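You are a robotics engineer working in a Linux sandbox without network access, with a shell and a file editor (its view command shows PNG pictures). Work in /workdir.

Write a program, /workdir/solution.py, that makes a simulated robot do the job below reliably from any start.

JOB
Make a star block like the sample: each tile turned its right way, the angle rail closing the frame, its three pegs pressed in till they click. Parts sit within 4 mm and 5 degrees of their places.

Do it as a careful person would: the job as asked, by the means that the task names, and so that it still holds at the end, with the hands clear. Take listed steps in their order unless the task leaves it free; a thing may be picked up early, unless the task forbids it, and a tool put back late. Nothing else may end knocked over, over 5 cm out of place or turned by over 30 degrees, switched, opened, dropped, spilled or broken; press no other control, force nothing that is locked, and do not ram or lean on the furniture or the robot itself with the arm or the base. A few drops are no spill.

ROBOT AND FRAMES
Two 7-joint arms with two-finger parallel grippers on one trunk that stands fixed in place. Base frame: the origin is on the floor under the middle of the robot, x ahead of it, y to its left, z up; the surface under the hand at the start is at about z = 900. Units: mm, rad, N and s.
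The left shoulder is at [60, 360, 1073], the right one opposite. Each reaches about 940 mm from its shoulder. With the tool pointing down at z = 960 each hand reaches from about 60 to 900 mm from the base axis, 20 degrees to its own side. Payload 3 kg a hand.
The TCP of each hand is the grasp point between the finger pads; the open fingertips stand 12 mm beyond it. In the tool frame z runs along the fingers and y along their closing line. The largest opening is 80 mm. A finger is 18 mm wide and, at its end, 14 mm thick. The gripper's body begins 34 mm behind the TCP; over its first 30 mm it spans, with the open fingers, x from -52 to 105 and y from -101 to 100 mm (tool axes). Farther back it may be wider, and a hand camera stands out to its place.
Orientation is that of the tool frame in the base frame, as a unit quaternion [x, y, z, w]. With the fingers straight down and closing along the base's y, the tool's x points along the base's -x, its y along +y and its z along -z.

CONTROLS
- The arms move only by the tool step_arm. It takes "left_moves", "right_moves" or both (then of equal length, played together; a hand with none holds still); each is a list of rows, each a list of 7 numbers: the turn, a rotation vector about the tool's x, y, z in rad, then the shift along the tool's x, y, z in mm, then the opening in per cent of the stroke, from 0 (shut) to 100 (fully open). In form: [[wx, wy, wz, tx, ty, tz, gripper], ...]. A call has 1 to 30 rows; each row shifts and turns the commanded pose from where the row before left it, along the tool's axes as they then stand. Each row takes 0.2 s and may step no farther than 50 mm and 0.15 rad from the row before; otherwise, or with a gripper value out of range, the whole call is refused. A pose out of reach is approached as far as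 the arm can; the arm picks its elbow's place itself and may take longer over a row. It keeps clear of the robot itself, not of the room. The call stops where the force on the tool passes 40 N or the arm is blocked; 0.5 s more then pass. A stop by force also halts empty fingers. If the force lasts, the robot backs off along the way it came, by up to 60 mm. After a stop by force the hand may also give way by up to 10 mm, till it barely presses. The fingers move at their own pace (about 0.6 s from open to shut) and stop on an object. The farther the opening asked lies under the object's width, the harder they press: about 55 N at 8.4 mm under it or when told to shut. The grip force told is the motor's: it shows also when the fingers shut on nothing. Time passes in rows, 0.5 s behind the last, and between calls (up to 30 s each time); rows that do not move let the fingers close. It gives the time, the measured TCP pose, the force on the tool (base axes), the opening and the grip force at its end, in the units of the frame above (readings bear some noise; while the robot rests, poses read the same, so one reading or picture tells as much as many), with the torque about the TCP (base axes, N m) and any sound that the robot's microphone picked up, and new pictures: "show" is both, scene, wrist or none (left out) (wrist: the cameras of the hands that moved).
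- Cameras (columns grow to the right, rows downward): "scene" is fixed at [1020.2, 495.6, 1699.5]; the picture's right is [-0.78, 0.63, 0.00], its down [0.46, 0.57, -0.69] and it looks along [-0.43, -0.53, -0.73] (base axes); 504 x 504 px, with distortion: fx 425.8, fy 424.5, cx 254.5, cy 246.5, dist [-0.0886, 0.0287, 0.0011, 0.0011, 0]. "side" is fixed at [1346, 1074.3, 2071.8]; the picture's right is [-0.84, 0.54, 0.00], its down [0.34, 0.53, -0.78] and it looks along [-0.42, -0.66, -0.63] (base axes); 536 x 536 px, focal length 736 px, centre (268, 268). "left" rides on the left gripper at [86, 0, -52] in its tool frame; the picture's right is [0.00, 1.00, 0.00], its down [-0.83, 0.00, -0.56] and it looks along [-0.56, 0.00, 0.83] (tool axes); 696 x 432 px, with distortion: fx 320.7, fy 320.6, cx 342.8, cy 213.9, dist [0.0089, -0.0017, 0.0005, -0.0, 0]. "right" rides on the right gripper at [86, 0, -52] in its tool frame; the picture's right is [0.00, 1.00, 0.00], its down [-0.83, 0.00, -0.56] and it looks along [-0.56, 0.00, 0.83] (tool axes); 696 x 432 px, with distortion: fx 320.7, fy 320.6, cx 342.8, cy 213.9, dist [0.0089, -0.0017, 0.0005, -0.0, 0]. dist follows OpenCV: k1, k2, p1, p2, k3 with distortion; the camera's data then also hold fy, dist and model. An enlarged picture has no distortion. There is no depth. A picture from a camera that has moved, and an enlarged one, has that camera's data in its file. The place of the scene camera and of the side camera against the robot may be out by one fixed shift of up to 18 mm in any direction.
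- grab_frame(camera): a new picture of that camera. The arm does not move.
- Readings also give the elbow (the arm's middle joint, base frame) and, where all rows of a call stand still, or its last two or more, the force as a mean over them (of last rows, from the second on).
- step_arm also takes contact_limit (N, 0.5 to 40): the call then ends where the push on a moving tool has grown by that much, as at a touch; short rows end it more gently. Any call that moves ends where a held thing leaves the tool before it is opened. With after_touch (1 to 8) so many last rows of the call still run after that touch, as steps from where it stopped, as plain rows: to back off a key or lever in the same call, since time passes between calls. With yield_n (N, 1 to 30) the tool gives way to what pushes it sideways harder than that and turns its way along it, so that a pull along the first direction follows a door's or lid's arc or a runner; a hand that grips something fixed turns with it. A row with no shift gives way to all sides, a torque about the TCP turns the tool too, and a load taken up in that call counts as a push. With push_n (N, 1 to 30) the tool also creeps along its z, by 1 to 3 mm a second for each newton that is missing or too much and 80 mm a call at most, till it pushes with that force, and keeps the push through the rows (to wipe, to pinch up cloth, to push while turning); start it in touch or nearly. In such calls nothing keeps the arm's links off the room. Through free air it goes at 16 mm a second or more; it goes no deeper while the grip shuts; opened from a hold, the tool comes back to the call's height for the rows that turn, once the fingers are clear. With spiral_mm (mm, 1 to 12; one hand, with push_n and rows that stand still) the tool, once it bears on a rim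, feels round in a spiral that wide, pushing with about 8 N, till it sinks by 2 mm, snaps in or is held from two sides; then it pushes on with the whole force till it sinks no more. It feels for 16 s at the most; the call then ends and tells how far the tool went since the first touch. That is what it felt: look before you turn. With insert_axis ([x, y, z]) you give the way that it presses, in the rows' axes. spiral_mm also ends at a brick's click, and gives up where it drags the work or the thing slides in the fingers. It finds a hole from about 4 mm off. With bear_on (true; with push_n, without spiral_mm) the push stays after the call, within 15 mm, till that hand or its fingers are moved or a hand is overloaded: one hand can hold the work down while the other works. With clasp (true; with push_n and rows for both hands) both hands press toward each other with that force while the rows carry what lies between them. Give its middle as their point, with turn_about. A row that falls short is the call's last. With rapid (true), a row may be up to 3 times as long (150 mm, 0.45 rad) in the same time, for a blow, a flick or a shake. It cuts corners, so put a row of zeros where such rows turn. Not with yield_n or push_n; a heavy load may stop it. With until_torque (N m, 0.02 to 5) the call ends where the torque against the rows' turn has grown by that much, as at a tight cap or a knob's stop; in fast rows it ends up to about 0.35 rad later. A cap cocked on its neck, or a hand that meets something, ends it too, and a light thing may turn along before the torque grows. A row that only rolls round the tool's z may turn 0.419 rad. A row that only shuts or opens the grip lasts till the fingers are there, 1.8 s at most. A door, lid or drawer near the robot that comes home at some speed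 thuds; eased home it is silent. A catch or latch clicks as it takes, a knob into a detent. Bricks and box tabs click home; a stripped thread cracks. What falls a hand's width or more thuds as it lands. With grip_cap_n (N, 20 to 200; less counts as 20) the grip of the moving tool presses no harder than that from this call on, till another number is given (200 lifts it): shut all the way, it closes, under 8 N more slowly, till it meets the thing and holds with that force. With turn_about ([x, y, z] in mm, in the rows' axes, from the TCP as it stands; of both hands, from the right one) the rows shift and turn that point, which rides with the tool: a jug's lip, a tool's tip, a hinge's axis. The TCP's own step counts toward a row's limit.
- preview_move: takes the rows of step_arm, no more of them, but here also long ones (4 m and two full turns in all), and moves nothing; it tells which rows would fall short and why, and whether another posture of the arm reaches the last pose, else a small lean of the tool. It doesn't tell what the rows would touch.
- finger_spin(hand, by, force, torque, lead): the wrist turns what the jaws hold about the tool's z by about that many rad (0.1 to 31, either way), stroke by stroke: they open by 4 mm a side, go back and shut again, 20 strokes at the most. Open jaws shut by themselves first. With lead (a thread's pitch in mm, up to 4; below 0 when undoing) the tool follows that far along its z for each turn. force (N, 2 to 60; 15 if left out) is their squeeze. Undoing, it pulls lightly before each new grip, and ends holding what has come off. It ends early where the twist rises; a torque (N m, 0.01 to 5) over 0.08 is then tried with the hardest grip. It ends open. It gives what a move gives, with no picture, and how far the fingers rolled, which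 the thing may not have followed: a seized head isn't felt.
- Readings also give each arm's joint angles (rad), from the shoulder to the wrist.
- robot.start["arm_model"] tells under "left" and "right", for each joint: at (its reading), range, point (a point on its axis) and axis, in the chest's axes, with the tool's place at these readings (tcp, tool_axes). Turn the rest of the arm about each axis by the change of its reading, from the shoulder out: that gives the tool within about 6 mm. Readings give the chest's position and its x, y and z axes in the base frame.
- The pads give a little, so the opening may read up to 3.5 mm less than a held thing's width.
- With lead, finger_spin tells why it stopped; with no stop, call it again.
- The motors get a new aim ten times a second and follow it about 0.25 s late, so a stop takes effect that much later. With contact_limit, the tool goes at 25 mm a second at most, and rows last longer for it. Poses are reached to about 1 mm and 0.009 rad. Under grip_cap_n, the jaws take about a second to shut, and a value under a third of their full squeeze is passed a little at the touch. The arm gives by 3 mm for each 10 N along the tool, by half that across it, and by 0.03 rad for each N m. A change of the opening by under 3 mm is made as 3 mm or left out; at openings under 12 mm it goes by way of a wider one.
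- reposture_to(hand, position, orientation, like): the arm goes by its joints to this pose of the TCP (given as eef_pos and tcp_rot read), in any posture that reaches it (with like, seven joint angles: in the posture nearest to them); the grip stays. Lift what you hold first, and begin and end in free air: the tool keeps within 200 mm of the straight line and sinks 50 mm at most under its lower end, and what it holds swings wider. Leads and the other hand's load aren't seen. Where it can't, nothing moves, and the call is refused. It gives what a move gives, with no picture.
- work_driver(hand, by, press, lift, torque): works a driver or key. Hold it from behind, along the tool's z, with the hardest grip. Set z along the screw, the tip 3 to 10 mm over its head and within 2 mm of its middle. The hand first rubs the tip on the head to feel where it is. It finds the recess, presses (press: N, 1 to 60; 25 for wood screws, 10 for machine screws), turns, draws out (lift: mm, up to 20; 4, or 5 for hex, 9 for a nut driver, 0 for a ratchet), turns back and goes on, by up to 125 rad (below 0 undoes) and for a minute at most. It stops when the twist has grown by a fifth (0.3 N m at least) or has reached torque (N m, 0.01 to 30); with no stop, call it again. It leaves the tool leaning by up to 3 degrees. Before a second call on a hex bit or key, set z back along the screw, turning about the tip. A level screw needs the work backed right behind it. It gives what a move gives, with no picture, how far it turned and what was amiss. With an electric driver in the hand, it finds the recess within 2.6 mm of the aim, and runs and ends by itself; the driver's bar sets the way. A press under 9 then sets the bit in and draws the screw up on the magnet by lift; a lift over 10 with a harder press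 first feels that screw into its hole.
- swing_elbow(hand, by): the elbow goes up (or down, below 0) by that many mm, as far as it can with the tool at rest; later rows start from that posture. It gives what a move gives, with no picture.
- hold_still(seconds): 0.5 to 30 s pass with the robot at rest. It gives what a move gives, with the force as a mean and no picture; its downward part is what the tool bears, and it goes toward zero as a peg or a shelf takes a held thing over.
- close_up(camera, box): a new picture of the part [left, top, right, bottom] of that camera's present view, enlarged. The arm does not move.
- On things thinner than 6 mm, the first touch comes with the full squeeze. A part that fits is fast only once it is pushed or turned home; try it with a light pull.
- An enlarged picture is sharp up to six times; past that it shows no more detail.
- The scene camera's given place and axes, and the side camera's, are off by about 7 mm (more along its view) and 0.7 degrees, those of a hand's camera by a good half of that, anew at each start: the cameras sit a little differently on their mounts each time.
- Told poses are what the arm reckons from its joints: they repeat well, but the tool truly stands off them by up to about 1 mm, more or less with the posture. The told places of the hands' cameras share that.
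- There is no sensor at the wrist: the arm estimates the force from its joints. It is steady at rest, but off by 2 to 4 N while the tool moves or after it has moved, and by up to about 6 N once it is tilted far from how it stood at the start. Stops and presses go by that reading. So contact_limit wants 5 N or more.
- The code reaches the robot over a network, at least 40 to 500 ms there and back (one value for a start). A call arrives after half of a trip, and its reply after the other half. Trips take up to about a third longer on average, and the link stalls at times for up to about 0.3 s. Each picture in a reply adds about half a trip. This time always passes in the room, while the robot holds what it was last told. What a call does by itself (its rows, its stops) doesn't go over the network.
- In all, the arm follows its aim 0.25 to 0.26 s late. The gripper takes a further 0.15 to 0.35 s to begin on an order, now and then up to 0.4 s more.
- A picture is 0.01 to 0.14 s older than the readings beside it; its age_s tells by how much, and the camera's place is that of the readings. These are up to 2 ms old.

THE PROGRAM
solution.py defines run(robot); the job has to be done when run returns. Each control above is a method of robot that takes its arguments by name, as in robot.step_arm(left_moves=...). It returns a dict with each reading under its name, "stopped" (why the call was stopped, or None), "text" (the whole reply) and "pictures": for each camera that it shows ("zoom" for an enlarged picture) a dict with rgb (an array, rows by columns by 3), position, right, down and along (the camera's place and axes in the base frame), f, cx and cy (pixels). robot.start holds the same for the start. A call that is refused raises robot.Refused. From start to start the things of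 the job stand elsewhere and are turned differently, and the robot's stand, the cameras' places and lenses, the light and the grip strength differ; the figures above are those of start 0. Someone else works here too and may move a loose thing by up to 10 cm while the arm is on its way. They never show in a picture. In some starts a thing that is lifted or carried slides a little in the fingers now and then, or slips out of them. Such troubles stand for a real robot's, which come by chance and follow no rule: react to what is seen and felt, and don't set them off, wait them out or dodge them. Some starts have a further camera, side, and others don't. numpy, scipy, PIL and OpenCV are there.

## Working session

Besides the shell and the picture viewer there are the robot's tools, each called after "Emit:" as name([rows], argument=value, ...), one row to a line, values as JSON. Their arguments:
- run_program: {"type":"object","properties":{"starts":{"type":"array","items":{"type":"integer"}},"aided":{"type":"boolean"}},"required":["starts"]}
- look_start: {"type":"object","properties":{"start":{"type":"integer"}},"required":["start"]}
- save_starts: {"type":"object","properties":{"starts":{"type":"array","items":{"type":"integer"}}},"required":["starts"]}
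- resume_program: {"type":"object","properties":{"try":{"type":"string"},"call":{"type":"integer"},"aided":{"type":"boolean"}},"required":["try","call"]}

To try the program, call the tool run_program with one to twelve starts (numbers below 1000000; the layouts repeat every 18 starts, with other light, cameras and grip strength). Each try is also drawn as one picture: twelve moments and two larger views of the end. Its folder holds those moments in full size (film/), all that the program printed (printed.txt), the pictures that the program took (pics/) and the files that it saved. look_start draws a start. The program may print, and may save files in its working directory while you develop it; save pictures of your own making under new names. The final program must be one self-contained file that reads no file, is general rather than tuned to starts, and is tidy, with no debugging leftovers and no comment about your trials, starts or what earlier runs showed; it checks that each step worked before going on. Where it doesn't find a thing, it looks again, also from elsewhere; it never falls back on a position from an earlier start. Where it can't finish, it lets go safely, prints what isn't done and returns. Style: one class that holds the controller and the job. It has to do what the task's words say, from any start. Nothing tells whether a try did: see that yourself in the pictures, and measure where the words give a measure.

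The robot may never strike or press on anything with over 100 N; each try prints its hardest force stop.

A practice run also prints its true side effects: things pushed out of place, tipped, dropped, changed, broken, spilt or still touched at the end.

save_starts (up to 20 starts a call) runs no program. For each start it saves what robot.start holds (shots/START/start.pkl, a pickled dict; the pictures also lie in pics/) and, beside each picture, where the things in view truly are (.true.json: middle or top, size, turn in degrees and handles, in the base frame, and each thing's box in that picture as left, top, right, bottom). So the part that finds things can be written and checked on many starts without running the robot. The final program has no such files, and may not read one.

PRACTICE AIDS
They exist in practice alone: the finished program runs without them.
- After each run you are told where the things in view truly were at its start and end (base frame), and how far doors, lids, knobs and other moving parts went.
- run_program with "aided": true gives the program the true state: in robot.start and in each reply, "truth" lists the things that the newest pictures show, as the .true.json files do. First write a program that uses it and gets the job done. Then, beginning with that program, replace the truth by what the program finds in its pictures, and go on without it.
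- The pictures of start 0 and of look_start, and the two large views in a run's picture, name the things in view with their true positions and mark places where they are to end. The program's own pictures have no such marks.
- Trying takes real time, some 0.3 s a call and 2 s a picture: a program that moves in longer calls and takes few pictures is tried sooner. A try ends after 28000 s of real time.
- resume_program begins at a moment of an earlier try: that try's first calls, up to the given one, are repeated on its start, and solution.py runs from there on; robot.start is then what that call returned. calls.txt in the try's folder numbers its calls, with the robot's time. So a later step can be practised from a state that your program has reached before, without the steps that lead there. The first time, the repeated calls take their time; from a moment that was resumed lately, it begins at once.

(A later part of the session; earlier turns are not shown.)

```bash
cd /workdir && for s in 1 0 5; do echo == $s; grep -vE " (cal|board|grasp|down|push|hold) " runs/009_start$s/log.txt | cut -c1-150 | tail -n +4 | grep -vE "take right .* (0\.9.|1\...)$" | tail -32; done
```

```text
== 1
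  408 p48 c219 STOP right  [788.5 53.1 941.2 3.6 -15.0 0.0] [-148.7 -71.6 108.1 25.3 24.1 -0.2]
  409 p48 c220 STOP right  [788.5 53.1 921.2 3.6 -15.0 0.0] [-145.1 -70.7 125.6 24.8 23.5 -0.2]
  411 p48 c222 STOP right  [643.4 -17.6 1071.8 28.3 8.5 -0.2] [1.5 -0.9 -18.3 -0.5 -0.0 -0.1]
  412 p48 c223 STOP right  [769.1 51.9 993.7 3.6 -15.0 0.0] [-120.3 -70.1 58.1 23.5 22.5 -0.2]
  413 p49 c225 STOP right  [788.8 53.2 941.2 3.8 -15.0 0.0] [-137.1 -70.5 108.7 22.7 22.0 -0.4]
  414 p49 c226 STOP right  [788.8 53.2 921.2 3.8 -15.0 0.0] [-134.2 -69.8 125.8 22.2 21.5 -0.3]
  416 p49 c228 STOP right  [654.6 -16.6 1072.0 25.9 6.5 -0.3] [0.9 -1.3 -20.6 -0.5 0.0 0.0]
  417 p49 c229 STOP right  [769.5 51.9 993.7 3.8 -15.0 0.0] [-111.1 -69.2 56.9 21.2 21.0 -0.3]
  419 p50 c231 STOP right  [788.6 53.3 941.2 3.6 -15.0 -0.0] [-128.4 -69.6 107.5 21.0 20.5 -0.2]
  420 p50 c232 STOP right  [788.6 53.3 921.2 3.6 -15.0 -0.0] [-125.5 -69.1 125.5 20.5 20.1 -0.4]
  422 p50 c234 STOP right  [663.1 -15.8 1071.7 24.1 5.1 -0.4] [0.9 -1.8 -18.4 0.1 -0.1 0.0]
  423 p50 c235 STOP right  [769.2 52.1 993.7 3.6 -15.0 0.0] [-102.0 -69.4 58.3 19.4 19.5 -0.3]
  425 p51 c237 STOP right  [788.4 53.0 941.2 3.6 -15.0 0.0] [-119.4 -69.9 108.9 19.0 19.0 -0.3]
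  426 p51 c238 STOP right  [788.4 53.0 921.2 3.6 -15.0 0.0] [-116.7 -69.5 126.2 19.0 18.5 -0.5]
  428 p51 c240 STOP right  [671.7 -16.5 1072.4 22.6 3.5 -0.5] [0.9 -1.7 -18.2 -0.6 0.0 0.0]
  429 p51 c241 STOP right  [769.1 51.7 993.7 3.6 -15.0 0.0] [-93.6 -69.8 59.2 17.6 17.6 -0.6]
  430 p52 c243 STOP right  [788.7 53.5 941.2 3.7 -15.0 0.0] [-111.1 -70.2 110.4 17.6 17.6 -0.6]
  431 p52 c244 STOP right  [788.7 53.5 921.2 3.7 -15.0 0.0] [-109.1 -70.0 128.0 17.0 17.1 -0.6]
  433 p52 c246 STOP right  [679.6 -16.5 1074.2 20.7 2.1 -0.6] [0.4 -2.0 -17.9 -0.2 -0.1 -0.4]
  434 p52 c247 STOP right  [769.3 52.3 993.7 3.7 -15.0 -0.0] [-83.5 -66.4 57.1 15.2 15.2 -0.8]
  436 p53 c249 STOP right  [788.5 53.8 941.2 3.5 -15.0 -0.0] [-100.7 -67.9 107.4 15.1 14.9 -0.8]
  437 p53 c250 STOP right  [788.5 53.8 921.2 3.5 -15.0 -0.0] [-98.8 -67.3 125.5 14.8 14.6 -0.8]
  439 p53 c252 STOP right  [689.8 -13.5 1071.7 18.3 -0.4 -0.8] [1.3 -2.2 -18.5 0.0 -0.0 -0.1]
  440 p53 c253 STOP right  [769.1 52.6 993.7 3.5 -15.0 -0.0] [-76.5 -68.1 58.4 14.2 14.0 -0.9]
  442 p54 c255 STOP right  [788.7 53.8 941.2 3.6 -15.0 0.0] [-94.3 -68.8 109.6 13.6 14.2 -0.9]
  442 p54 c256 STOP right  [788.7 53.8 921.2 3.6 -15.0 0.0] [-92.6 -68.6 127.9 13.1 13.6 -1.0]
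  444 p54 c258 STOP right  [696.1 -14.8 1074.1 16.7 -1.4 -1.0] [0.9 -1.8 -18.9 0.0 0.0 0.0]
  446 p54 c259 STOP right  [769.3 52.6 993.7 3.6 -15.0 0.0] [-67.6 -64.9 56.6 11.9 12.0 -1.3]
  447 p55 c261 STOP right  [788.3 53.8 941.2 3.6 -15.0 0.0] [-85.2 -66.6 108.2 11.4 11.9 -1.4]
  448 p55 c262 STOP right  [788.3 53.8 921.2 3.6 -15.0 0.0] [-83.4 -66.7 125.2 11.4 11.5 -1.4]
  450 p55 c264 STOP right  [704.9 -12.9 1071.4 15.0 -3.5 -1.4] [0.9 -1.4 -17.8 -0.5 -0.1 -0.1]
  451 p55 c265 STOP right  [330.0 -520.0 1250.0 0.0 0.0 0.0] [376.3 504.4 -191.0 14.6 -3.5 -1.4]
== 0
   81 p17 c40 survey -200 130 20 16 True True
  109 p20 c58   seat (0, 0) [2.3 0.4] 0.41 0.92
  120 p21 c64   seat (0, 0) [0.2 0.3] 0.13 0.86
  148 p24 c82   seat (0, 1) [0.5 -0.1] -0.11 1.00
  175 p27 c100   seat (0, 2) [1.2 0.4] 0.04 1.00
  202 p30 c118   seat (0, 3) [1.2 1.8] -0.14 0.94
  211 p31 c124   seat (0, 3) [0.8 0.3] 0.13 1.00
  238 p34 c142   seat (1, 0) [1.2 1.1] 0.15 0.86
  244 p35 c146 STOP right stopped in row 1 (right hand): the force on the tool changed by as muc [568.8 -341.2 916.3 -8.7 0.0 0.0] [0.4 -0.5 12.1 0.1 
  252 p36 c150 take right red [568.8 -341.2 916.3 171.3 0.0 0.0] None None
  280 p39 c168   seat (1, 1) [1.1 0.3] 0.10 0.95
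  307 p42 c186   seat (1, 2) [0.6 0.2] 0.41 0.97
  334 p45 c204   seat (1, 3) [0.9 -0.2] -0.03 1.00
  361 p48 c222   seat (2, 0) [0.7 1.9] 0.03 0.95
  369 p49 c228   seat (2, 0) [0.6 0.3] 0.03 0.93
  396 p52 c246   seat (2, 1) [1.9 1.4] 0.21 1.00
  406 p53 c252   seat (2, 1) [1.0 1.4] -0.05 1.00
  414 p54 c258   seat (2, 1) [1.3 -0.1] -0.20 0.95
  439 p57 c276   seat (2, 2) [0.9 1.4] -0.07 1.00
  446 p58 c282   seat (2, 2) [0.9 0.1] -0.12 1.00
  483 p61 c301   seat (2, 3) [-0.5 0.1] -0.05 0.97
  493 p62 c308 STOP right stopped in row 7 (right hand): the held thing left the tool; the comma [705.8 -132.7 963.3 -0.1 0.0 0.0] [-72.3 -150.6 1.1 -
  493 p62 c308 SLIP 30.00 [633.5 -283.3 964.4 -29.8 0.2 0.1]
  521 p65 c326   seat (3, 0) [2.0 -0.1] -0.01 1.00
  532 p66 c332   seat (3, 0) [0.8 0.2] -0.34 1.00
  534 p67 c334 survey -60 -150 4 2 True True
  538 p68 c336 survey -90 190 4 2 True True
  541 p69 c338 survey -190 380 4 2 True True
  544 p70 c340 survey 30 130 4 2 True True
  547 p71 c342 survey 30 -190 5 3 True True
  551 p72 c344 survey -200 -150 5 3 True True
  554 p73 c346 survey -200 130 5 3 True True
== 5
  514 p61 c304 STOP right  [566.4 134.4 936.3 50.7 0.0 0.0] [88.1 -123.0 86.7 -4.0 1.1 0.2]
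  514 p61 c305 STOP right  [566.4 134.4 916.3 50.7 0.0 0.0] [86.2 -120.5 103.8 -4.0 0.9 -0.4]
  516 p61 c307 STOP right  [652.6 13.9 1045.1 46.7 0.9 -0.4] [0.7 -0.8 -18.2 0.0 0.0 0.0]
  517 p61 c308 STOP right  [566.4 134.4 991.3 50.7 0.0 0.0] [85.2 -119.5 35.1 -4.3 0.7 -0.4]
  518 p62 c310 STOP right  [566.2 134.6 936.3 51.1 0.0 0.0] [83.0 -117.5 88.2 -4.7 0.7 -0.4]
  519 p62 c311 STOP right  [566.2 134.6 916.3 51.1 0.0 0.0] [81.4 -115.5 105.6 -4.7 0.7 -0.4]
  521 p62 c313 STOP right  [647.6 19.1 1046.9 46.4 0.7 -0.4] [0.4 -0.8 -18.4 0.0 0.0 0.0]
  522 p62 c314 STOP right  [566.2 134.6 991.3 51.1 0.0 0.0] [74.4 -108.6 35.1 -4.7 0.2 -0.3]
  523 p63 c316 STOP right  [566.1 134.9 936.3 51.1 0.0 0.0] [72.6 -106.7 87.8 -4.7 0.2 -0.3]
  524 p63 c317 STOP right  [566.1 134.9 916.3 51.1 0.0 0.0] [71.2 -105.5 105.5 -4.7 -0.3 -0.4]
  525 p63 c319 STOP right  [637.3 29.3 1046.8 46.4 -0.3 -0.4] [1.0 -1.2 -17.7 0.0 0.0 0.0]
  526 p63 c320 STOP right  [566.1 134.9 991.3 51.1 0.0 0.0] [70.7 -105.2 37.6 -4.7 -0.3 -0.4]
  528 p64 c322 STOP right  [566.1 134.9 936.3 51.1 0.0 0.0] [70.4 -104.1 89.8 -4.7 -0.3 -0.4]
  528 p64 c323 STOP right  [566.1 134.9 916.3 51.1 0.0 0.0] [69.0 -102.7 107.8 -4.7 -0.3 -0.4]
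  530 p64 c325 STOP right  [635.1 32.2 1049.1 46.4 -0.3 -0.4] [1.0 -1.4 -17.0 -0.4 -0.5 -0.0]
  531 p64 c326 STOP right  [566.1 134.9 991.3 51.1 0.0 0.0] [68.9 -102.6 39.9 -5.0 -0.5 -0.4]
  532 p65 c328 STOP right  [566.5 134.8 936.3 50.9 0.0 0.0] [67.4 -101.3 93.4 -4.8 -0.5 -0.4]
  533 p65 c329 STOP right  [566.5 134.8 916.3 50.9 0.0 0.0] [66.5 -99.6 110.7 -4.8 -0.5 -0.4]
  534 p65 c331 STOP right  [633.0 35.2 1052.0 46.2 -0.5 -0.4] [0.3 -1.3 -16.6 -0.4 -0.4 -0.1]
  535 p65 c332 STOP right  [566.5 134.8 991.3 50.9 0.0 0.0] [66.4 -100.1 44.0 -5.1 -0.9 -0.5]
  537 p66 c334 STOP right  [565.9 134.9 936.3 50.9 0.0 0.0] [61.8 -95.1 92.1 -5.2 -1.0 -0.3]
  538 p66 c335 STOP right  [565.9 134.9 916.3 50.9 0.0 0.0] [57.4 -90.5 104.6 -4.6 -1.5 -0.3]
  539 p66 c337 STOP right  [623.3 44.4 1045.9 46.3 -1.5 -0.4] [0.6 -1.0 -16.6 -0.0 0.1 -0.0]
  540 p66 c338 STOP right  [565.9 134.9 991.3 140.9 0.0 0.0] [57.3 -90.7 36.8 -93.7 -1.4 -0.4]
  542 p67 c340 STOP right  [566.2 134.8 936.3 140.9 0.0 0.0] [56.2 -89.9 90.8 -91.6 -1.5 -0.5]
  542 p67 c341 STOP right  [566.2 134.8 916.3 140.9 0.0 0.0] [55.8 -89.5 108.6 -89.9 -1.5 -0.3]
  544 p67 c343 STOP right  [622.0 45.3 1049.9 50.9 -1.5 -0.3] [0.7 -0.7 -17.0 -0.1 0.0 -0.1]
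  545 p67 c344 STOP right  [566.2 134.8 991.3 50.9 0.0 0.0] [55.9 -89.9 41.9 -0.1 -1.5 -0.4]
  546 p68 c346 STOP right  [566.4 134.9 936.3 50.7 0.0 0.0] [55.1 -89.0 95.4 0.1 -1.4 -0.3]
  547 p68 c347 STOP right  [566.4 134.9 916.3 50.7 0.0 0.0] [50.9 -84.8 109.3 0.1 -1.9 -0.3]
  549 p68 c349 STOP right  [617.3 50.1 1050.6 50.8 -1.9 -0.3] [1.4 -1.6 -16.6 0.0 -0.1 0.0]
  550 p68 c350 STOP right  [330.0 -520.0 1250.0 0.0 0.0 0.0] [289.1 568.5 -208.3 50.3 -2.0 -0.3]
```

```bash
cd /workdir && for s in 1 5; do echo == $s; grep -n -m1 -B5 -A5 "STOP right  " runs/009_start$s/log.txt | cut -c1-170; done; sed -n 20,28p runs/009_start1/calls.txt; ls runs/009_start1 runs/009_start1/film; grep -B3 -A8 "c146 STOP" runs/009_start0/log.txt | cut -c1-180
```

```text
== 1
82-  388 p44 c202 board 0.88 [-0.2 0.2 0.0]
83-  388 p44 c202   seat (1, 3) [1.1 1.5] -0.44 0.89
84-  393 p44 c205   push [684.6 -218.1 933.3 -0.7 0.0 0.0] False [0.2 0.2 -0.5 -0.1 -0.1 0.1] [-0.2 0.5 -0.4]
85-  397 p45 c208 board 0.88 [-0.1 0.1 -0.0]
86-  397 p45 c208   seat (1, 3) [1.0 -0.7] -0.68 0.97
87:  399 p45 c209 STOP right  [470.1 196.7 991.3 104.6 0.0 0.0] [144.6 -218.2 63.0 -70.5 13.5 0.1]
88-  399 p46 c210 take right blue [470.1 196.7 916.3 104.6 0.0 0.0] None None
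89-  401 p46 c211 STOP right  [768.6 52.5 993.7 4.0 -15.0 -0.0] [-147.8 -73.2 59.0 28.5 27.4 -0.4]
90-  401 p47 c212 take right blue [787.9 53.9 921.2 4.0 -15.0 -0.0] [0.3 -0.9 0.0 -0.4] 1.09
91-  402 p47 c213 STOP right  [788.3 53.1 941.2 3.6 -15.0 0.0] [-161.6 -71.9 108.7 27.9 26.5 -0.4]
92-  403 p47 c214 STOP right  [788.3 53.1 921.2 3.6 -15.0 0.0] [-156.7 -71.2 124.7 26.9 25.4 -0.3]
== 5
103-  439 p53 c254 take right red [566.4 -145.9 916.3 181.1 0.0 0.0] [1.4 -0.1 0.0 0.7] 1.18
104-  443 p53 c257   grasp 58 False 38.90 58.80
105-  447 p54 c260   hold 0.93 27 [-0.8 0.1 1.5 -0.0 0.0 -0.0]
106-  451 p54 c262   down False [0.1 -0.3 -0.0 -0.1 -0.1 0.0] [0.1 -0.2 -1.1]
107-  458 p54 c267   push [745.7 -128.5 933.3 180.4 0.0 0.0] False [0.1 -0.3 -0.3 0.1 -0.1 0.0] [0.7 -0.5 0.2]
108:  464 p54 c269 STOP right  [738.1 -75.0 1083.6 0.0 5.0 0.0] [2.1 -19.3 -35.6 54.9 -1.9 0.3]
109-  464 p55 c270 board 0.65 [-0.1 -0.0 0.1]
110-  464 p55 c270   seat (2, 2) [0.2 0.7] 0.49 1.00
111-  469 p56 c272 take right blue [820.5 -295.7 919.3 -89.5 0.0 0.0] [0.8 -0.6 0.0 0.2] 0.92
112-  474 p56 c275   grasp 58 False 38.90 58.60
113-  485 p57 c279   hold 1.00 29 [-1.6 -0.1 0.4 -0.0 -0.3 -0.0]
20 45.2 s close_up
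21 49.0 s step_arm
22 49.2 s close_up
23 53.1 s step_arm
24 53.4 s close_up
25 60.3 s step_arm
26 62.3 s step_arm
27 65.5 s step_arm
28 65.8 s grab_frame
runs/009_start1:
calls.txt
film
film.png
log.txt
pics
printed.txt
solution.py
views.pk

runs/009_start1/film:
00_0s.png
01_27s.png
02_49s.png
03_80s.png
04_106s.png
05_138s.png
06_166s.png
07_216s.png
08_252s.png
09_317s.png
10_374s.png
11_451s.png
  238 p34 c142 board 1.00 [0.4 -0.3 0.0]
  238 p34 c142   seat (1, 0) [1.2 1.1] 0.15 0.86
  241 p35 c144 take right red [569.0 -341.5 916.3 -8.8 0.0 0.0] [-0.2 -0.3 0.0 0.1] 1.06
  244 p35 c146 STOP right stopped in row 1 (right hand): the force on the tool changed by as muc [568.8 -341.2 916.3 -8.7 0.0 0.0] [0.4 -0.5 12.1 0.1 -0.1 -0.4]
  244 p35 c146   grasp 58 True 58.00 0.20
  252 p36 c150 take right red [568.8 -341.2 916.3 171.3 0.0 0.0] None None
  256 p37 c152 take right red [549.9 -293.8 916.3 78.5 0.0 0.0] [-0.3 0.5 0.0 -0.2] 0.92
  260 p37 c155   grasp 58 False 39.00 49.20
  264 p38 c158   hold 0.90 26 [1.5 -1.0 2.5 0.0 -1.3 -0.0]
  267 p38 c160   down False [0.4 -0.8 2.1 0.0 0.2 0.0] [-0.6 -3.0 3.2]
  275 p38 c165   push [752.2 -155.8 933.3 89.9 0.0 0.0] False [-0.5 -0.0 -1.0 -0.1 -0.0 0.2] [0.6 -0.3 -0.4]
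  280 p39 c168 board 1.00 [-0.2 1.0 0.1]
```

View /workdir/runs/009_start1/film.png

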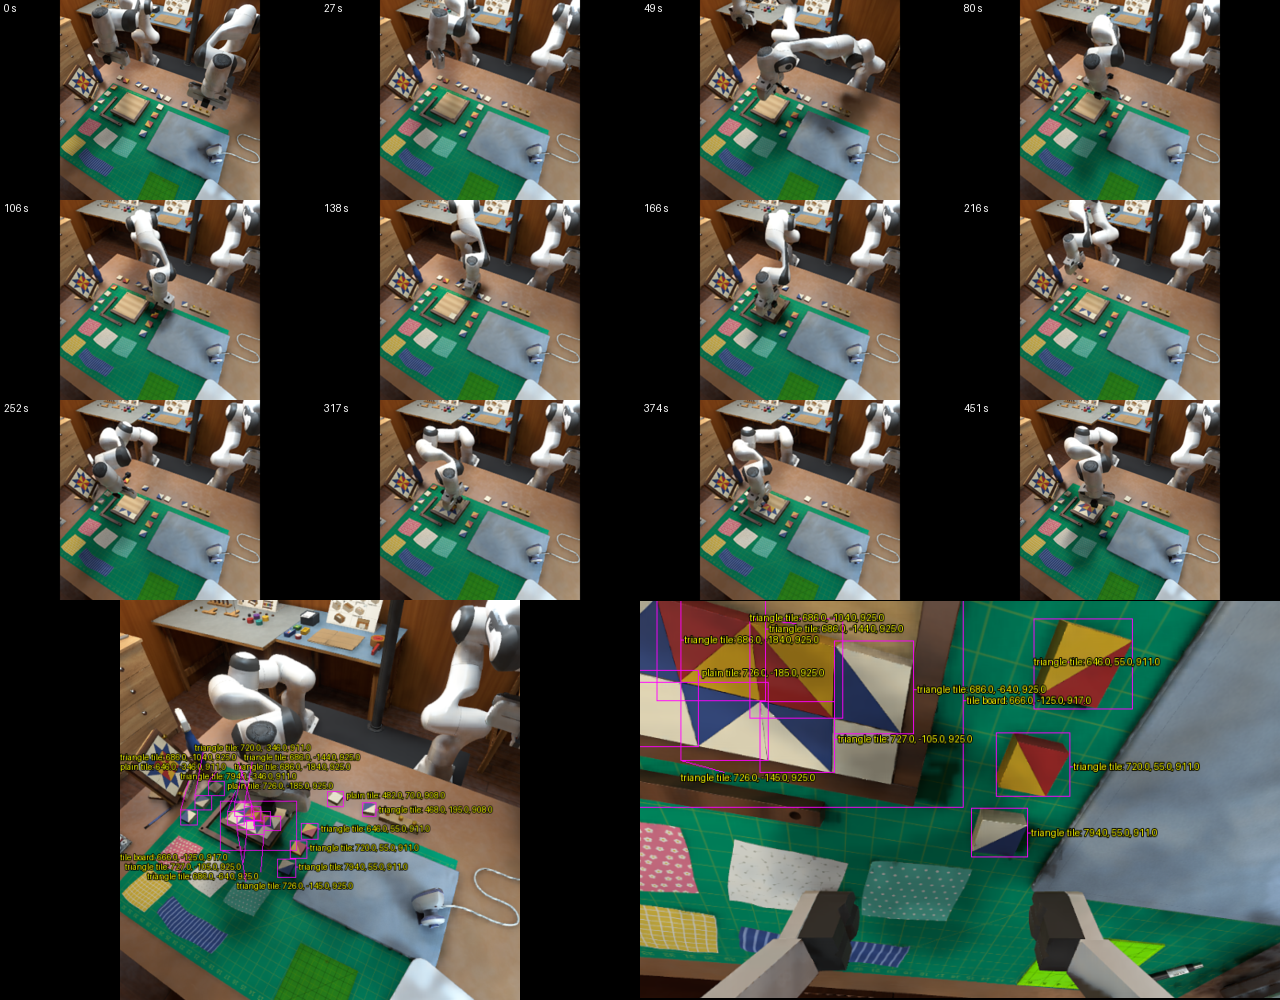

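```bash
cd /workdir && wc -l src/*.py dev/*.py && cat src/head.py
```

```text
  205 src/finders.py
  188 src/head.py
  431 src/job.py
  189 src/motion.py
  233 src/vision.py
   58 dev/ba.py
   26 dev/base.py
    9 dev/build.py
   31 dev/cam.py
   37 dev/debug.py
    9 dev/ed.py
   36 dev/lib.py
   19 dev/mont.py
   12 dev/sheet.py
   18 dev/t1.py
   29 dev/t10.py
   17 dev/t11.py
   35 dev/t12.py
   22 dev/t13.py
   15 dev/t14.py
    4 dev/t15.py
   19 dev/t2.py
   19 dev/t3.py
   35 dev/t4.py
    5 dev/t5.py
    8 dev/t6.py
   25 dev/t7.py
   12 dev/t8.py
   10 dev/t9.py
 1756 total
"""Lay a star block like the sample, close its frame with the angle rail and press in the pegs.

Lengths are in mm, angles in degrees. A pose is a 4 x 4 matrix in the base frame. A stance is a pose
of a hand written as [x, y, z, yaw, pitch, roll], in which all angles are zero with the fingers down.
"""
import itertools
from types import SimpleNamespace

import cv2
import numpy as np
from scipy.ndimage import gaussian_filter1d, maximum_filter1d
from scipy.optimize import least_squares
from scipy.spatial.transform import Rotation

# The parts. Each has its frame on its underside, with z up.
TABLE_Z, MAT_Z = 900.0, 903.0
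TILE, TILE_H, TILE_PITCH = 40.0, 16.0, 40.3
BOARD, INNER, FLOOR_H = 99.15, 81.4, 14.0       # half widths; the fixed rails are at +x and +y
RAIL_W, RAIL_H, RAIL_LEG = 18.0, 14.0, 170.5    # from the corner hole, the legs run along +x and +y
RAIL_HOLES = np.array([[0.0, 0.0], [0.0, 151.4], [151.4, 0.0]])
RAIL_SEAT = -90.15                              # x and y of the corner hole on the board
HOLDER, HOLDER_H, PEG_SPACING = (18.0, 70.0), 22.0, 50.0
HEAD_R, HEAD_H, SHAFT_R, SHAFT_H = 7.5, 16.0, 3.7, 22.0

# The hand, in the tool frame.
TIP, FINGER_W, FINGER_T, STROKE = 12.3, 18.0, 14.0, 80.0
CAMERA = np.array([[0, -0.829, -0.559, 86], [1, 0, 0, 0], [0, -0.559, 0.829, -52], [0, 0, 0, 1]])
FINGERS_DOWN = np.diag([-1.0, 1.0, -1.0, 1.0])
OVERHEAD = 965.0                                # the TCP's height at which a load clears all parts
LEANS = sorted(range(-30, 46, 5), key=abs)


# ---------------------------------------------------------------- geometry

def frame(x=0.0, y=0.0, z=0.0, yaw=0.0, pitch=0.0, roll=0.0):
    pose = np.eye(4)
    pose[:3, :3] = Rotation.from_euler("ZYX", [yaw, pitch, roll], degrees=True).as_matrix()
    pose[:3, 3] = x, y, z
    return pose


def coords(pose):
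    """The six numbers that frame() takes."""
    return np.r_[pose[:3, 3], Rotation.from_matrix(pose[:3, :3]).as_euler("ZYX", degrees=True)]


def inverse(pose):
    return np.linalg.inv(pose)


def place(pose, points):
    return np.asarray(points, float) @ pose[:3, :3].T + pose[:3, 3]


def distance(one, other):
    """How far apart two poses lie, seen from above."""
    return np.linalg.norm(one[:2, 3] - other[:2, 3])


def wrap(angle, period=360.0):
    return (angle + period / 2) % period - period / 2


def tool_pose(stance):
    x, y, z, yaw, pitch, roll = stance
    return frame(x, y, z, yaw, pitch, -roll) @ FINGERS_DOWN


def stance_of(pose, near_yaw):
    x, y, z, yaw, pitch, roll = coords(pose @ FINGERS_DOWN)
    return np.array([x, y, z, near_yaw + wrap(yaw - near_yaw), pitch, -roll])


def raised(stance, by):
    return np.asarray(stance, float) + [0, 0, by, 0, 0, 0]


def segments(points, piece):
    """Cut a polyline into pieces of about that length, sparing its corners."""
    points, out = np.asarray(points, float), []
    for a, b in zip(points[:-1], points[1:]):
        length = np.linalg.norm(b - a)
        cuts = np.linspace(1.0, length - 1.0, max(1, round(length / piece)) + 1)
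        cuts = a + np.outer(cuts, (b - a) / length)
        out.append(np.stack([cuts[:-1], cuts[1:]], 1))
    return np.concatenate(out)


def outline(corners, z, piece):
    return segments([(x, y, z) for x, y in [*corners, corners[0]]], piece)


def circle(x, y, z, radius, sides=10):
    turn = np.linspace(0, 2 * np.pi, sides + 1)
    radius = radius / np.cos(0.8 * np.pi / sides)
    ring = np.c_[x + radius * np.cos(turn), y + radius * np.sin(turn), np.full(sides + 1, z)]
    return np.stack([ring[:-1], ring[1:]], 1)


def prism(corners, height, piece):
    posts = [segments([(x, y, 0), (x, y, height)], piece) for x, y in corners]
    return np.concatenate([outline(corners, height, piece), outline(corners, 0, piece), *posts])


def rectangle(x, y):
    return [(x, y), (-x, y), (-x, -y), (x, -y)]


def square(half, z=0.0):
    return np.array([(x, y, z) for x, y in rectangle(half, half)])


def shape(edges, boxes, top=None, top_z=0.0):
    """A part's look: its edges in short pieces, its body as boxes, and the outline to search for."""
    return SimpleNamespace(edges=np.concatenate(edges), boxes=np.array(boxes, float),
                           top=top, top_z=top_z)


def tile_shape(halved):
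    half = TILE / 2
    corners = rectangle(half, half)
    edges = [prism(corners, TILE_H, 7.5)]
    if halved:
        edges.append(segments([(-half, half, TILE_H), (half, -half, TILE_H)], 7.5))
    return shape(edges, [[(-half, -half, 0), (half, half, TILE_H)]], corners, TILE_H)


def board_shape():
    b, i, low, high = BOARD, INNER, FLOOR_H, FLOOR_H + RAIL_H
    floor = [(i, i), (-b, i), (-b, -b), (i, -b)]
    rails = [(b, b), (-b, b), (-b, i), (i, i), (i, -b), (b, -b)]
    edges = [outline(floor, low, 12), outline(rails, high, 12), outline(rectangle(b, b), 0, 12)]
    edges += [circle(x, y, low, 4.1, 8) for x, y in RAIL_HOLES + RAIL_SEAT]
    boxes = [[(-b, -b, 0), (b, b, low)], [(i, -b, 0), (b, b, high)], [(-b, i, 0), (b, b, high)]]
    return shape(edges, boxes, floor, low)


def rail_shape():
    w, leg = RAIL_W / 2, RAIL_LEG
    corners = [(-w, -w), (leg, -w), (leg, w), (w, w), (w, leg), (-w, leg)]
    edges = [prism(corners, RAIL_H, 12)] + [circle(x, y, RAIL_H, 4.5, 8) for x, y in RAIL_HOLES]
    boxes = [[(-w, -w, 0), (leg, w, RAIL_H)], [(-w, -w, 0), (w, leg, RAIL_H)]]
    return shape(edges, boxes, corners, RAIL_H)


def holder_shape():
    x, y = HOLDER
    return shape([prism(rectangle(x, y), HOLDER_H, 9)], [[(-x, -y, 0), (x, y, HOLDER_H)]],
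                 rectangle(x, y), HOLDER_H)


PLAIN_TILE, HALVED_TILE = tile_shape(False), tile_shape(True)
BOARD_SHAPE, RAIL_SHAPE, HOLDER_SHAPE = board_shape(), rail_shape(), holder_shape()


def solids(body, pose, margin=0.0):
    """A part's boxes as (base-to-part transform, low corner, high corner)."""
    back = inverse(pose)
    return [(back, low - margin, high + margin) for low, high in body.boxes]


def finger_boxes(width):
    boxes = []
    for side in (1, -1):
        pad = sorted([side * width / 2, side * (width / 2 + FINGER_T)])
        shank = sorted([side * (width / 2 + 5), side * (width / 2 + 29)])
        boxes += [[(-FINGER_W / 2, pad[0], -10), (FINGER_W / 2, pad[1], TIP)],
                  [(-11, shank[0], -36), (11, shank[1], -10)]]
    return SimpleNamespace(boxes=np.array(boxes, float))



def hand_points(width):
    """Points on the hand's underside in the tool frame, and the room that each needs."""
    half = width / 2
    rungs = [(half, TIP), (half + FINGER_T / 2, TIP), (half + FINGER_T, TIP), (half + FINGER_T, -6),
             (half + 20, -14), (half + 29, -26)]
    fingers = [(x, side * y, z) for x in (-9, 0, 9) for side in (1, -1) for y, z in rungs]
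    body = [*itertools.product((-22, 0, 22), np.linspace(-101, 101, 15), [-34]),
            *itertools.product((-30, 30), (-101, 101), (-60, -100)),
            *itertools.product((-52, -37), (-22, 0, 22), [-45]),
            *itertools.product((66, 86, 106), (-20, 0, 20), (-38, -70))]
    return np.array(fingers + body, float), np.repeat([1.0, 5.0], [len(fingers), len(body)])


def lowest(lean):
    """How far the fingertips of a leaning hand reach below the TCP."""
    return TIP * np.cos(np.radians(lean)) + FINGER_W / 2 * abs(np.sin(np.radians(lean)))
```

```bash
cd /workdir && cat src/vision.py
```

```text
# ---------------------------------------------------------------- vision

def make_view(picture, tool, mount, balance, width):
    """A hand camera's picture, corrected for its colour cast and its mount's error (tool frame)."""
    told = np.eye(4)
    told[:3] = np.c_[picture["right"], picture["down"], picture["along"], picture["position"]]
    camera = tool @ mount @ inverse(tool) @ told
    return SimpleNamespace(
        image=(picture["rgb"] * balance).astype(np.float32), tool=tool, told=told, camera=camera,
        eye=camera[:3, 3], focal=np.array([picture["f"], picture.get("fy", picture["f"])]),
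        centre=np.array([picture["cx"], picture["cy"]]), dist=picture.get("dist", np.zeros(5)),
        fingers=solids(finger_boxes(width), tool, 1.5))


def project(view, points, camera=None):
    local = place(inverse(view.camera if camera is None else camera), points)
    x, y = np.moveaxis(local[..., :2] / np.maximum(local[..., 2:], 1.0), -1, 0)
    k1, k2, p1, p2 = view.dist[:4]
    r2 = np.minimum(x * x + y * y, 3.0)
    radial = 1 + k1 * r2 + k2 * r2 * r2
    bent = np.stack([x * radial + 2 * p1 * x * y + p2 * (r2 + 2 * x * x),
                     y * radial + 2 * p2 * x * y + p1 * (r2 + 2 * y * y)], -1)
    return bent * view.focal + view.centre


def sample(image, pixels):
    grid = pixels.reshape(-1, pixels.shape[-2], 2).astype(np.float32)
    values = cv2.remap(image, grid, None, cv2.INTER_LINEAR, borderMode=cv2.BORDER_REPLICATE)
    return values.reshape(*pixels.shape[:-1], -1)


def in_frame(view, points, border=3):
    pixels = project(view, points)
    return np.all((pixels > border) & (pixels < np.array(view.image.shape[1::-1]) - 1 - border), -1)


def in_sight(view, points, blinds=(), border=3):
    """Which points lie in the picture with no finger or other solid before them."""
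    seen = in_frame(view, points, border)
    for back, low, high in [*view.fingers, *blinds]:
        start, end = place(back, view.eye), place(back, points)
        step = np.where(np.abs(end - start) < 1e-6, 1e-6, end - start)
        near, far = (low - start) / step, (high - start) / step
        enter, leave = np.minimum(near, far).max(-1), np.maximum(near, far).min(-1)
        seen &= ~((enter < leave) & (enter < 1) & (leave > 0))
    return seen


def contrast(change):
    """The size of a relative change of colour; hue counts more than shade, which shadows alter."""
    shade = change.mean(-1, keepdims=True)
    return np.sqrt(shade[..., 0] ** 2 + 2.5 * ((change - shade) ** 2).sum(-1))


def normals(ends):
    along = ends[:, 1] - ends[:, 0]
    return along[:, ::-1] * [-1, 1] / np.linalg.norm(along, axis=1, keepdims=True)


def edge_profiles(view, ends, span):
    """For each projected piece of edge, the edge strength at offsets up to span pixels across it."""
    along, normal = ends[:, 1] - ends[:, 0], normals(ends)
    count = int(2 * (span + 6))
    offsets = np.arange(-count, count + 1) / 2
    spots = ends[:, None, 0] + np.linspace(0.1, 0.9, 7)[:, None] * along[:, None]
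    colours = sample(view.image, spots[:, :, None] + offsets[:, None] * normal[:, None, None])
    light = ((colours + 15) ** 1.8).mean(1)     # a lens blurs light, not pixel values
    slope = gaussian_filter1d(light, 1.8, axis=1, order=1)
    strength = contrast(1.33 * slope / maximum_filter1d(light, 15, axis=1))
    return offsets[10:-10], strength[:, 10:-10]


def sensitivity(view, pose, points, normal):
    """Pixels that the points move along their normals for each of the six coordinates."""
    base = project(view, place(pose, points))
    moved = [project(view, place(pose @ frame(*step), points)) for step in 0.05 * np.eye(6)]
    return np.stack([((each - base) * normal).sum(1) / 0.05 for each in moved], 1)


def fit(view, body, pose, reach, blinds=(), about=np.eye(4)):
    """Snap a part's edges onto the picture.

    reach gives how far each coordinate may be off, in the part's frame or in the frame "about" on it.
    The result holds the pose, the share of visible edges that were found there, and those edge points.
    """
    reach = np.array(reach, float)
    free = np.flatnonzero(reach)
    result = SimpleNamespace(pose=pose, quality=0.0, count=0)
    drift = np.zeros(len(free))
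    for scale, window in ((1.0, None), (0.3, None), (0, 2.5), (0, 1.5), (0, 1.5)):
        ends = project(view, place(pose, body.edges))
        middles = body.edges.mean(1)
        usable = in_sight(view, place(pose, middles), [*blinds, *solids(body, pose, -0.4)], 6)
        usable &= np.linalg.norm(ends[:, 1] - ends[:, 0], axis=1) > 1.5
        if usable.sum() < 8:
            return result
        ends, middles = ends[usable], middles[usable]
        normal = normals(ends)
        gain = sensitivity(view, pose @ about, place(inverse(about), middles), normal)[:, free]
        if window is None:
            step = best_shift(view, ends, gain, scale * reach[free])
        else:
            offsets, strength = edge_profiles(view, ends, window)
            offset, weight = nearest_edges(offsets, strength)
            step = np.zeros(len(free))
            stiffness = 0.5 / reach[free] ** 2
            for _ in range(4):
                trust = weight / (1 + ((offset - gain @ step) / 0.6) ** 2)
                step = np.linalg.solve(gain.T @ (trust[:, None] * gain) + np.diag(stiffness),
                                       gain.T @ (trust * offset) - stiffness * drift)
        drift += step
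        pose = pose @ about @ frame(*np.bincount(free, step, 6)) @ inverse(about)
    found = (weight > 0.3) & (np.abs(offset - gain @ step) < 1.1)
    return SimpleNamespace(pose=pose, quality=found.mean(), count=int(found.sum()),
                           points=middles[found], normal=normal[found],
                           pixels=(ends.mean(1) + offset[:, None] * normal)[found])


def best_shift(view, ends, gain, reach):
    """Search a grid of pose changes for the one that puts the most pieces on edges."""
    spans = np.percentile(np.abs(gain), 85, axis=0) * reach
    cell = 1.0
    while np.prod(2 * np.round(spans / cell) + 1) > 9000:
        cell *= 1.15
    axes = [np.linspace(-r, r, 2 * n + 1) if n else [0.0]
            for r, n in zip(reach, np.round(spans / cell).astype(int))]
    steps = np.stack(np.meshgrid(*axes, indexing="ij"), -1).reshape(-1, len(reach))
    moves = steps @ gain.T
    offsets, strength = edge_profiles(view, ends, min(np.abs(moves).max() + 1, 120))
    merit = gaussian_filter1d(strength / (strength + 0.05), 0.9 * cell, axis=1)
    index = np.clip(np.round(2 * (moves - offsets[0])).astype(int), 0, len(offsets) - 1)
    score = merit[np.arange(len(ends)), index].mean(1)
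    return steps[np.argmax(score - 0.01 * ((steps / reach) ** 2).sum(1))]


def nearest_edges(offsets, strength):
    """Each profile's best peak, with a weight that is zero where it has none."""
    inner = strength[:, 1:-1]
    peaks = np.where((inner >= strength[:, :-2]) & (inner > strength[:, 2:]), inner, 0)
    best = np.argmax(np.sqrt(peaks) / (1 + (offsets[1:-1] / 2.5) ** 2), 1)
    rows = np.arange(len(best))
    before, at, after = (strength[rows, best + k] for k in range(3))
    shift = np.clip(0.25 * (before - after) / np.minimum(before - 2 * at + after, -1e-9), -0.3, 0.3)
    height = peaks[rows, best]
    return offsets[best + 1] + shift, height ** 2 / (height ** 2 + 0.025 ** 2)


def plan_view(view, z, centre, radius, scale=1.5):
    """Edge strength in 24 directions over a level plane, as if seen from straight above."""
    steps = np.arange(-radius, radius, scale)
    grid = np.stack(np.meshgrid(centre[0] + steps, centre[1] + steps, [z], indexing="ij"), -1)[:, :, 0]
    coarse = in_sight(view, grid[::3, ::3])
    seen = np.kron(coarse, np.ones((3, 3), bool))[:len(steps), :len(steps)]
    rows, columns = np.flatnonzero(seen.any(1)), np.flatnonzero(seen.any(0))
    if len(rows) < 30 or len(columns) < 30:
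        return None
    window = np.s_[rows[0]:rows[-1] + 1, columns[0]:columns[-1] + 1]
    grid, seen = grid[window], seen[window]
    zoom = view.focal[0] * scale / np.linalg.norm(view.eye - grid[seen].mean(0))
    image = cv2.GaussianBlur(view.image, (0, 0), max(0.4 * zoom, 0.3))
    logs = cv2.GaussianBlur(np.log(sample(image, project(view, grid)) + 15), (0, 0), 0.8)
    shade = logs.mean(-1, keepdims=True)
    logs = shade / np.sqrt(3) + (logs - shade) * np.sqrt(2.5)
    dx, dy = np.gradient(logs.astype(np.float32), axis=(0, 1))
    maps = []
    for angle in np.radians(np.arange(24) * 7.5):
        cos, sin = np.float32(np.cos(angle)), np.float32(np.sin(angle))
        u, v = np.mgrid[-4:5, -4:5]
        line = np.exp(-((u * cos + v * sin) / 3.5) ** 2 - ((v * cos - u * sin) / 0.7) ** 2)
        across, along = (np.linalg.norm(cv2.filter2D(part, -1, (line / line.sum()).astype(np.float32)),
                                        axis=-1) for part in (dy * cos - dx * sin, dx * cos + dy * sin))
        clean = np.maximum(across - along, 0)
        maps.append(np.where(seen, np.log(0.12 + clean / (clean + 0.06)), np.log(0.3)).astype(np.float32))
    return SimpleNamespace(maps=maps, origin=grid[0, 0], scale=scale)


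def search(plan, body, symmetry, limit):
    """The likeliest level poses of a part whose top outline lies in the plan view's plane."""
    if plan is None:
        return []
    size = np.abs(np.array(body.top) - np.mean(body.top, 0)).max()
    pieces = outline(body.top, 0, max(9, size / 4))[..., :2]
    middles, runs = pieces.mean(1), pieces[:, 1] - pieces[:, 0]
    hub = middles.mean(0)
    angles = np.degrees(np.arctan2(runs[:, 1], runs[:, 0]))
    pad = int(np.linalg.norm(middles - hub, axis=1).max() / plan.scale) + 2
    slack = np.ones((3, 3) if size > 30 else (1, 1), np.uint8)
    maps = [np.pad(cv2.dilate(m, slack), pad, constant_values=np.log(0.25)) for m in plan.maps]
    rows, columns = plan.maps[0].shape
    best, best_yaw = np.full((rows, columns), -np.inf, np.float32), np.zeros((rows, columns))
    for yaw in np.arange(0, symmetry, 7.5 if size < 30 else 2.5):
        shifts = np.round((middles - hub) @ frame(yaw=yaw)[:2, :2].T / plan.scale).astype(int) + pad
        score = np.zeros((rows, columns), np.float32)
        for (i, j), angle in zip(shifts, angles):
            score += maps[round((angle + yaw) / 7.5) % 24][i:i + rows, j:j + columns]
        best_yaw[score > best] = yaw
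        best = np.maximum(best, score)
    best = np.exp(best / len(middles))
    peaks = np.argwhere((best >= cv2.dilate(best, np.ones((9, 9), np.uint8))) & (best > 0.33))
    peaks = sorted(peaks, key=lambda p: -best[tuple(p)])[:limit]
    return [frame(*(plan.origin + [i * plan.scale, j * plan.scale, -body.top_z]), best_yaw[i, j])
            @ frame(*-hub) for i, j in peaks]


def colours_at(view, points):
    return sample(view.image, project(view, np.atleast_2d(points))[None])[0]


def chroma(colours):
    """Log ratios red to green and green to blue."""
    logs = np.log(np.asarray(colours) + 8.0)
    return np.stack([logs[..., 0] - logs[..., 1], logs[..., 1] - logs[..., 2]], -1)


def calibrate(views, fits, board, trust):
    """The camera's error on its mount and the board's pose that best explain fits from several sides.

    trust is how far the given pose of the board may be off.
    """
    def misses(x):
        mount, pose = frame(*x[:6]), board @ frame(*x[6:])
        out = [x[:6] / [5, 5, 5, 0.4, 0.4, 0.4], x[6:] / [trust, trust, 0.5, trust / 3]]
        for view, found in zip(views, fits):
            camera = view.tool @ CAMERA @ mount @ inverse(view.tool @ CAMERA) @ view.told
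            pixels = project(view, place(pose, found.points), camera)
            out.append(((pixels - found.pixels) * found.normal).sum(1) / 3)
        return np.concatenate(out)

    x = least_squares(misses, np.zeros(10)).x
    spread = 3 * np.median(np.abs(misses(x)))
    return CAMERA @ frame(*x[:6]) @ inverse(CAMERA), board @ frame(*x[6:]), spread
```

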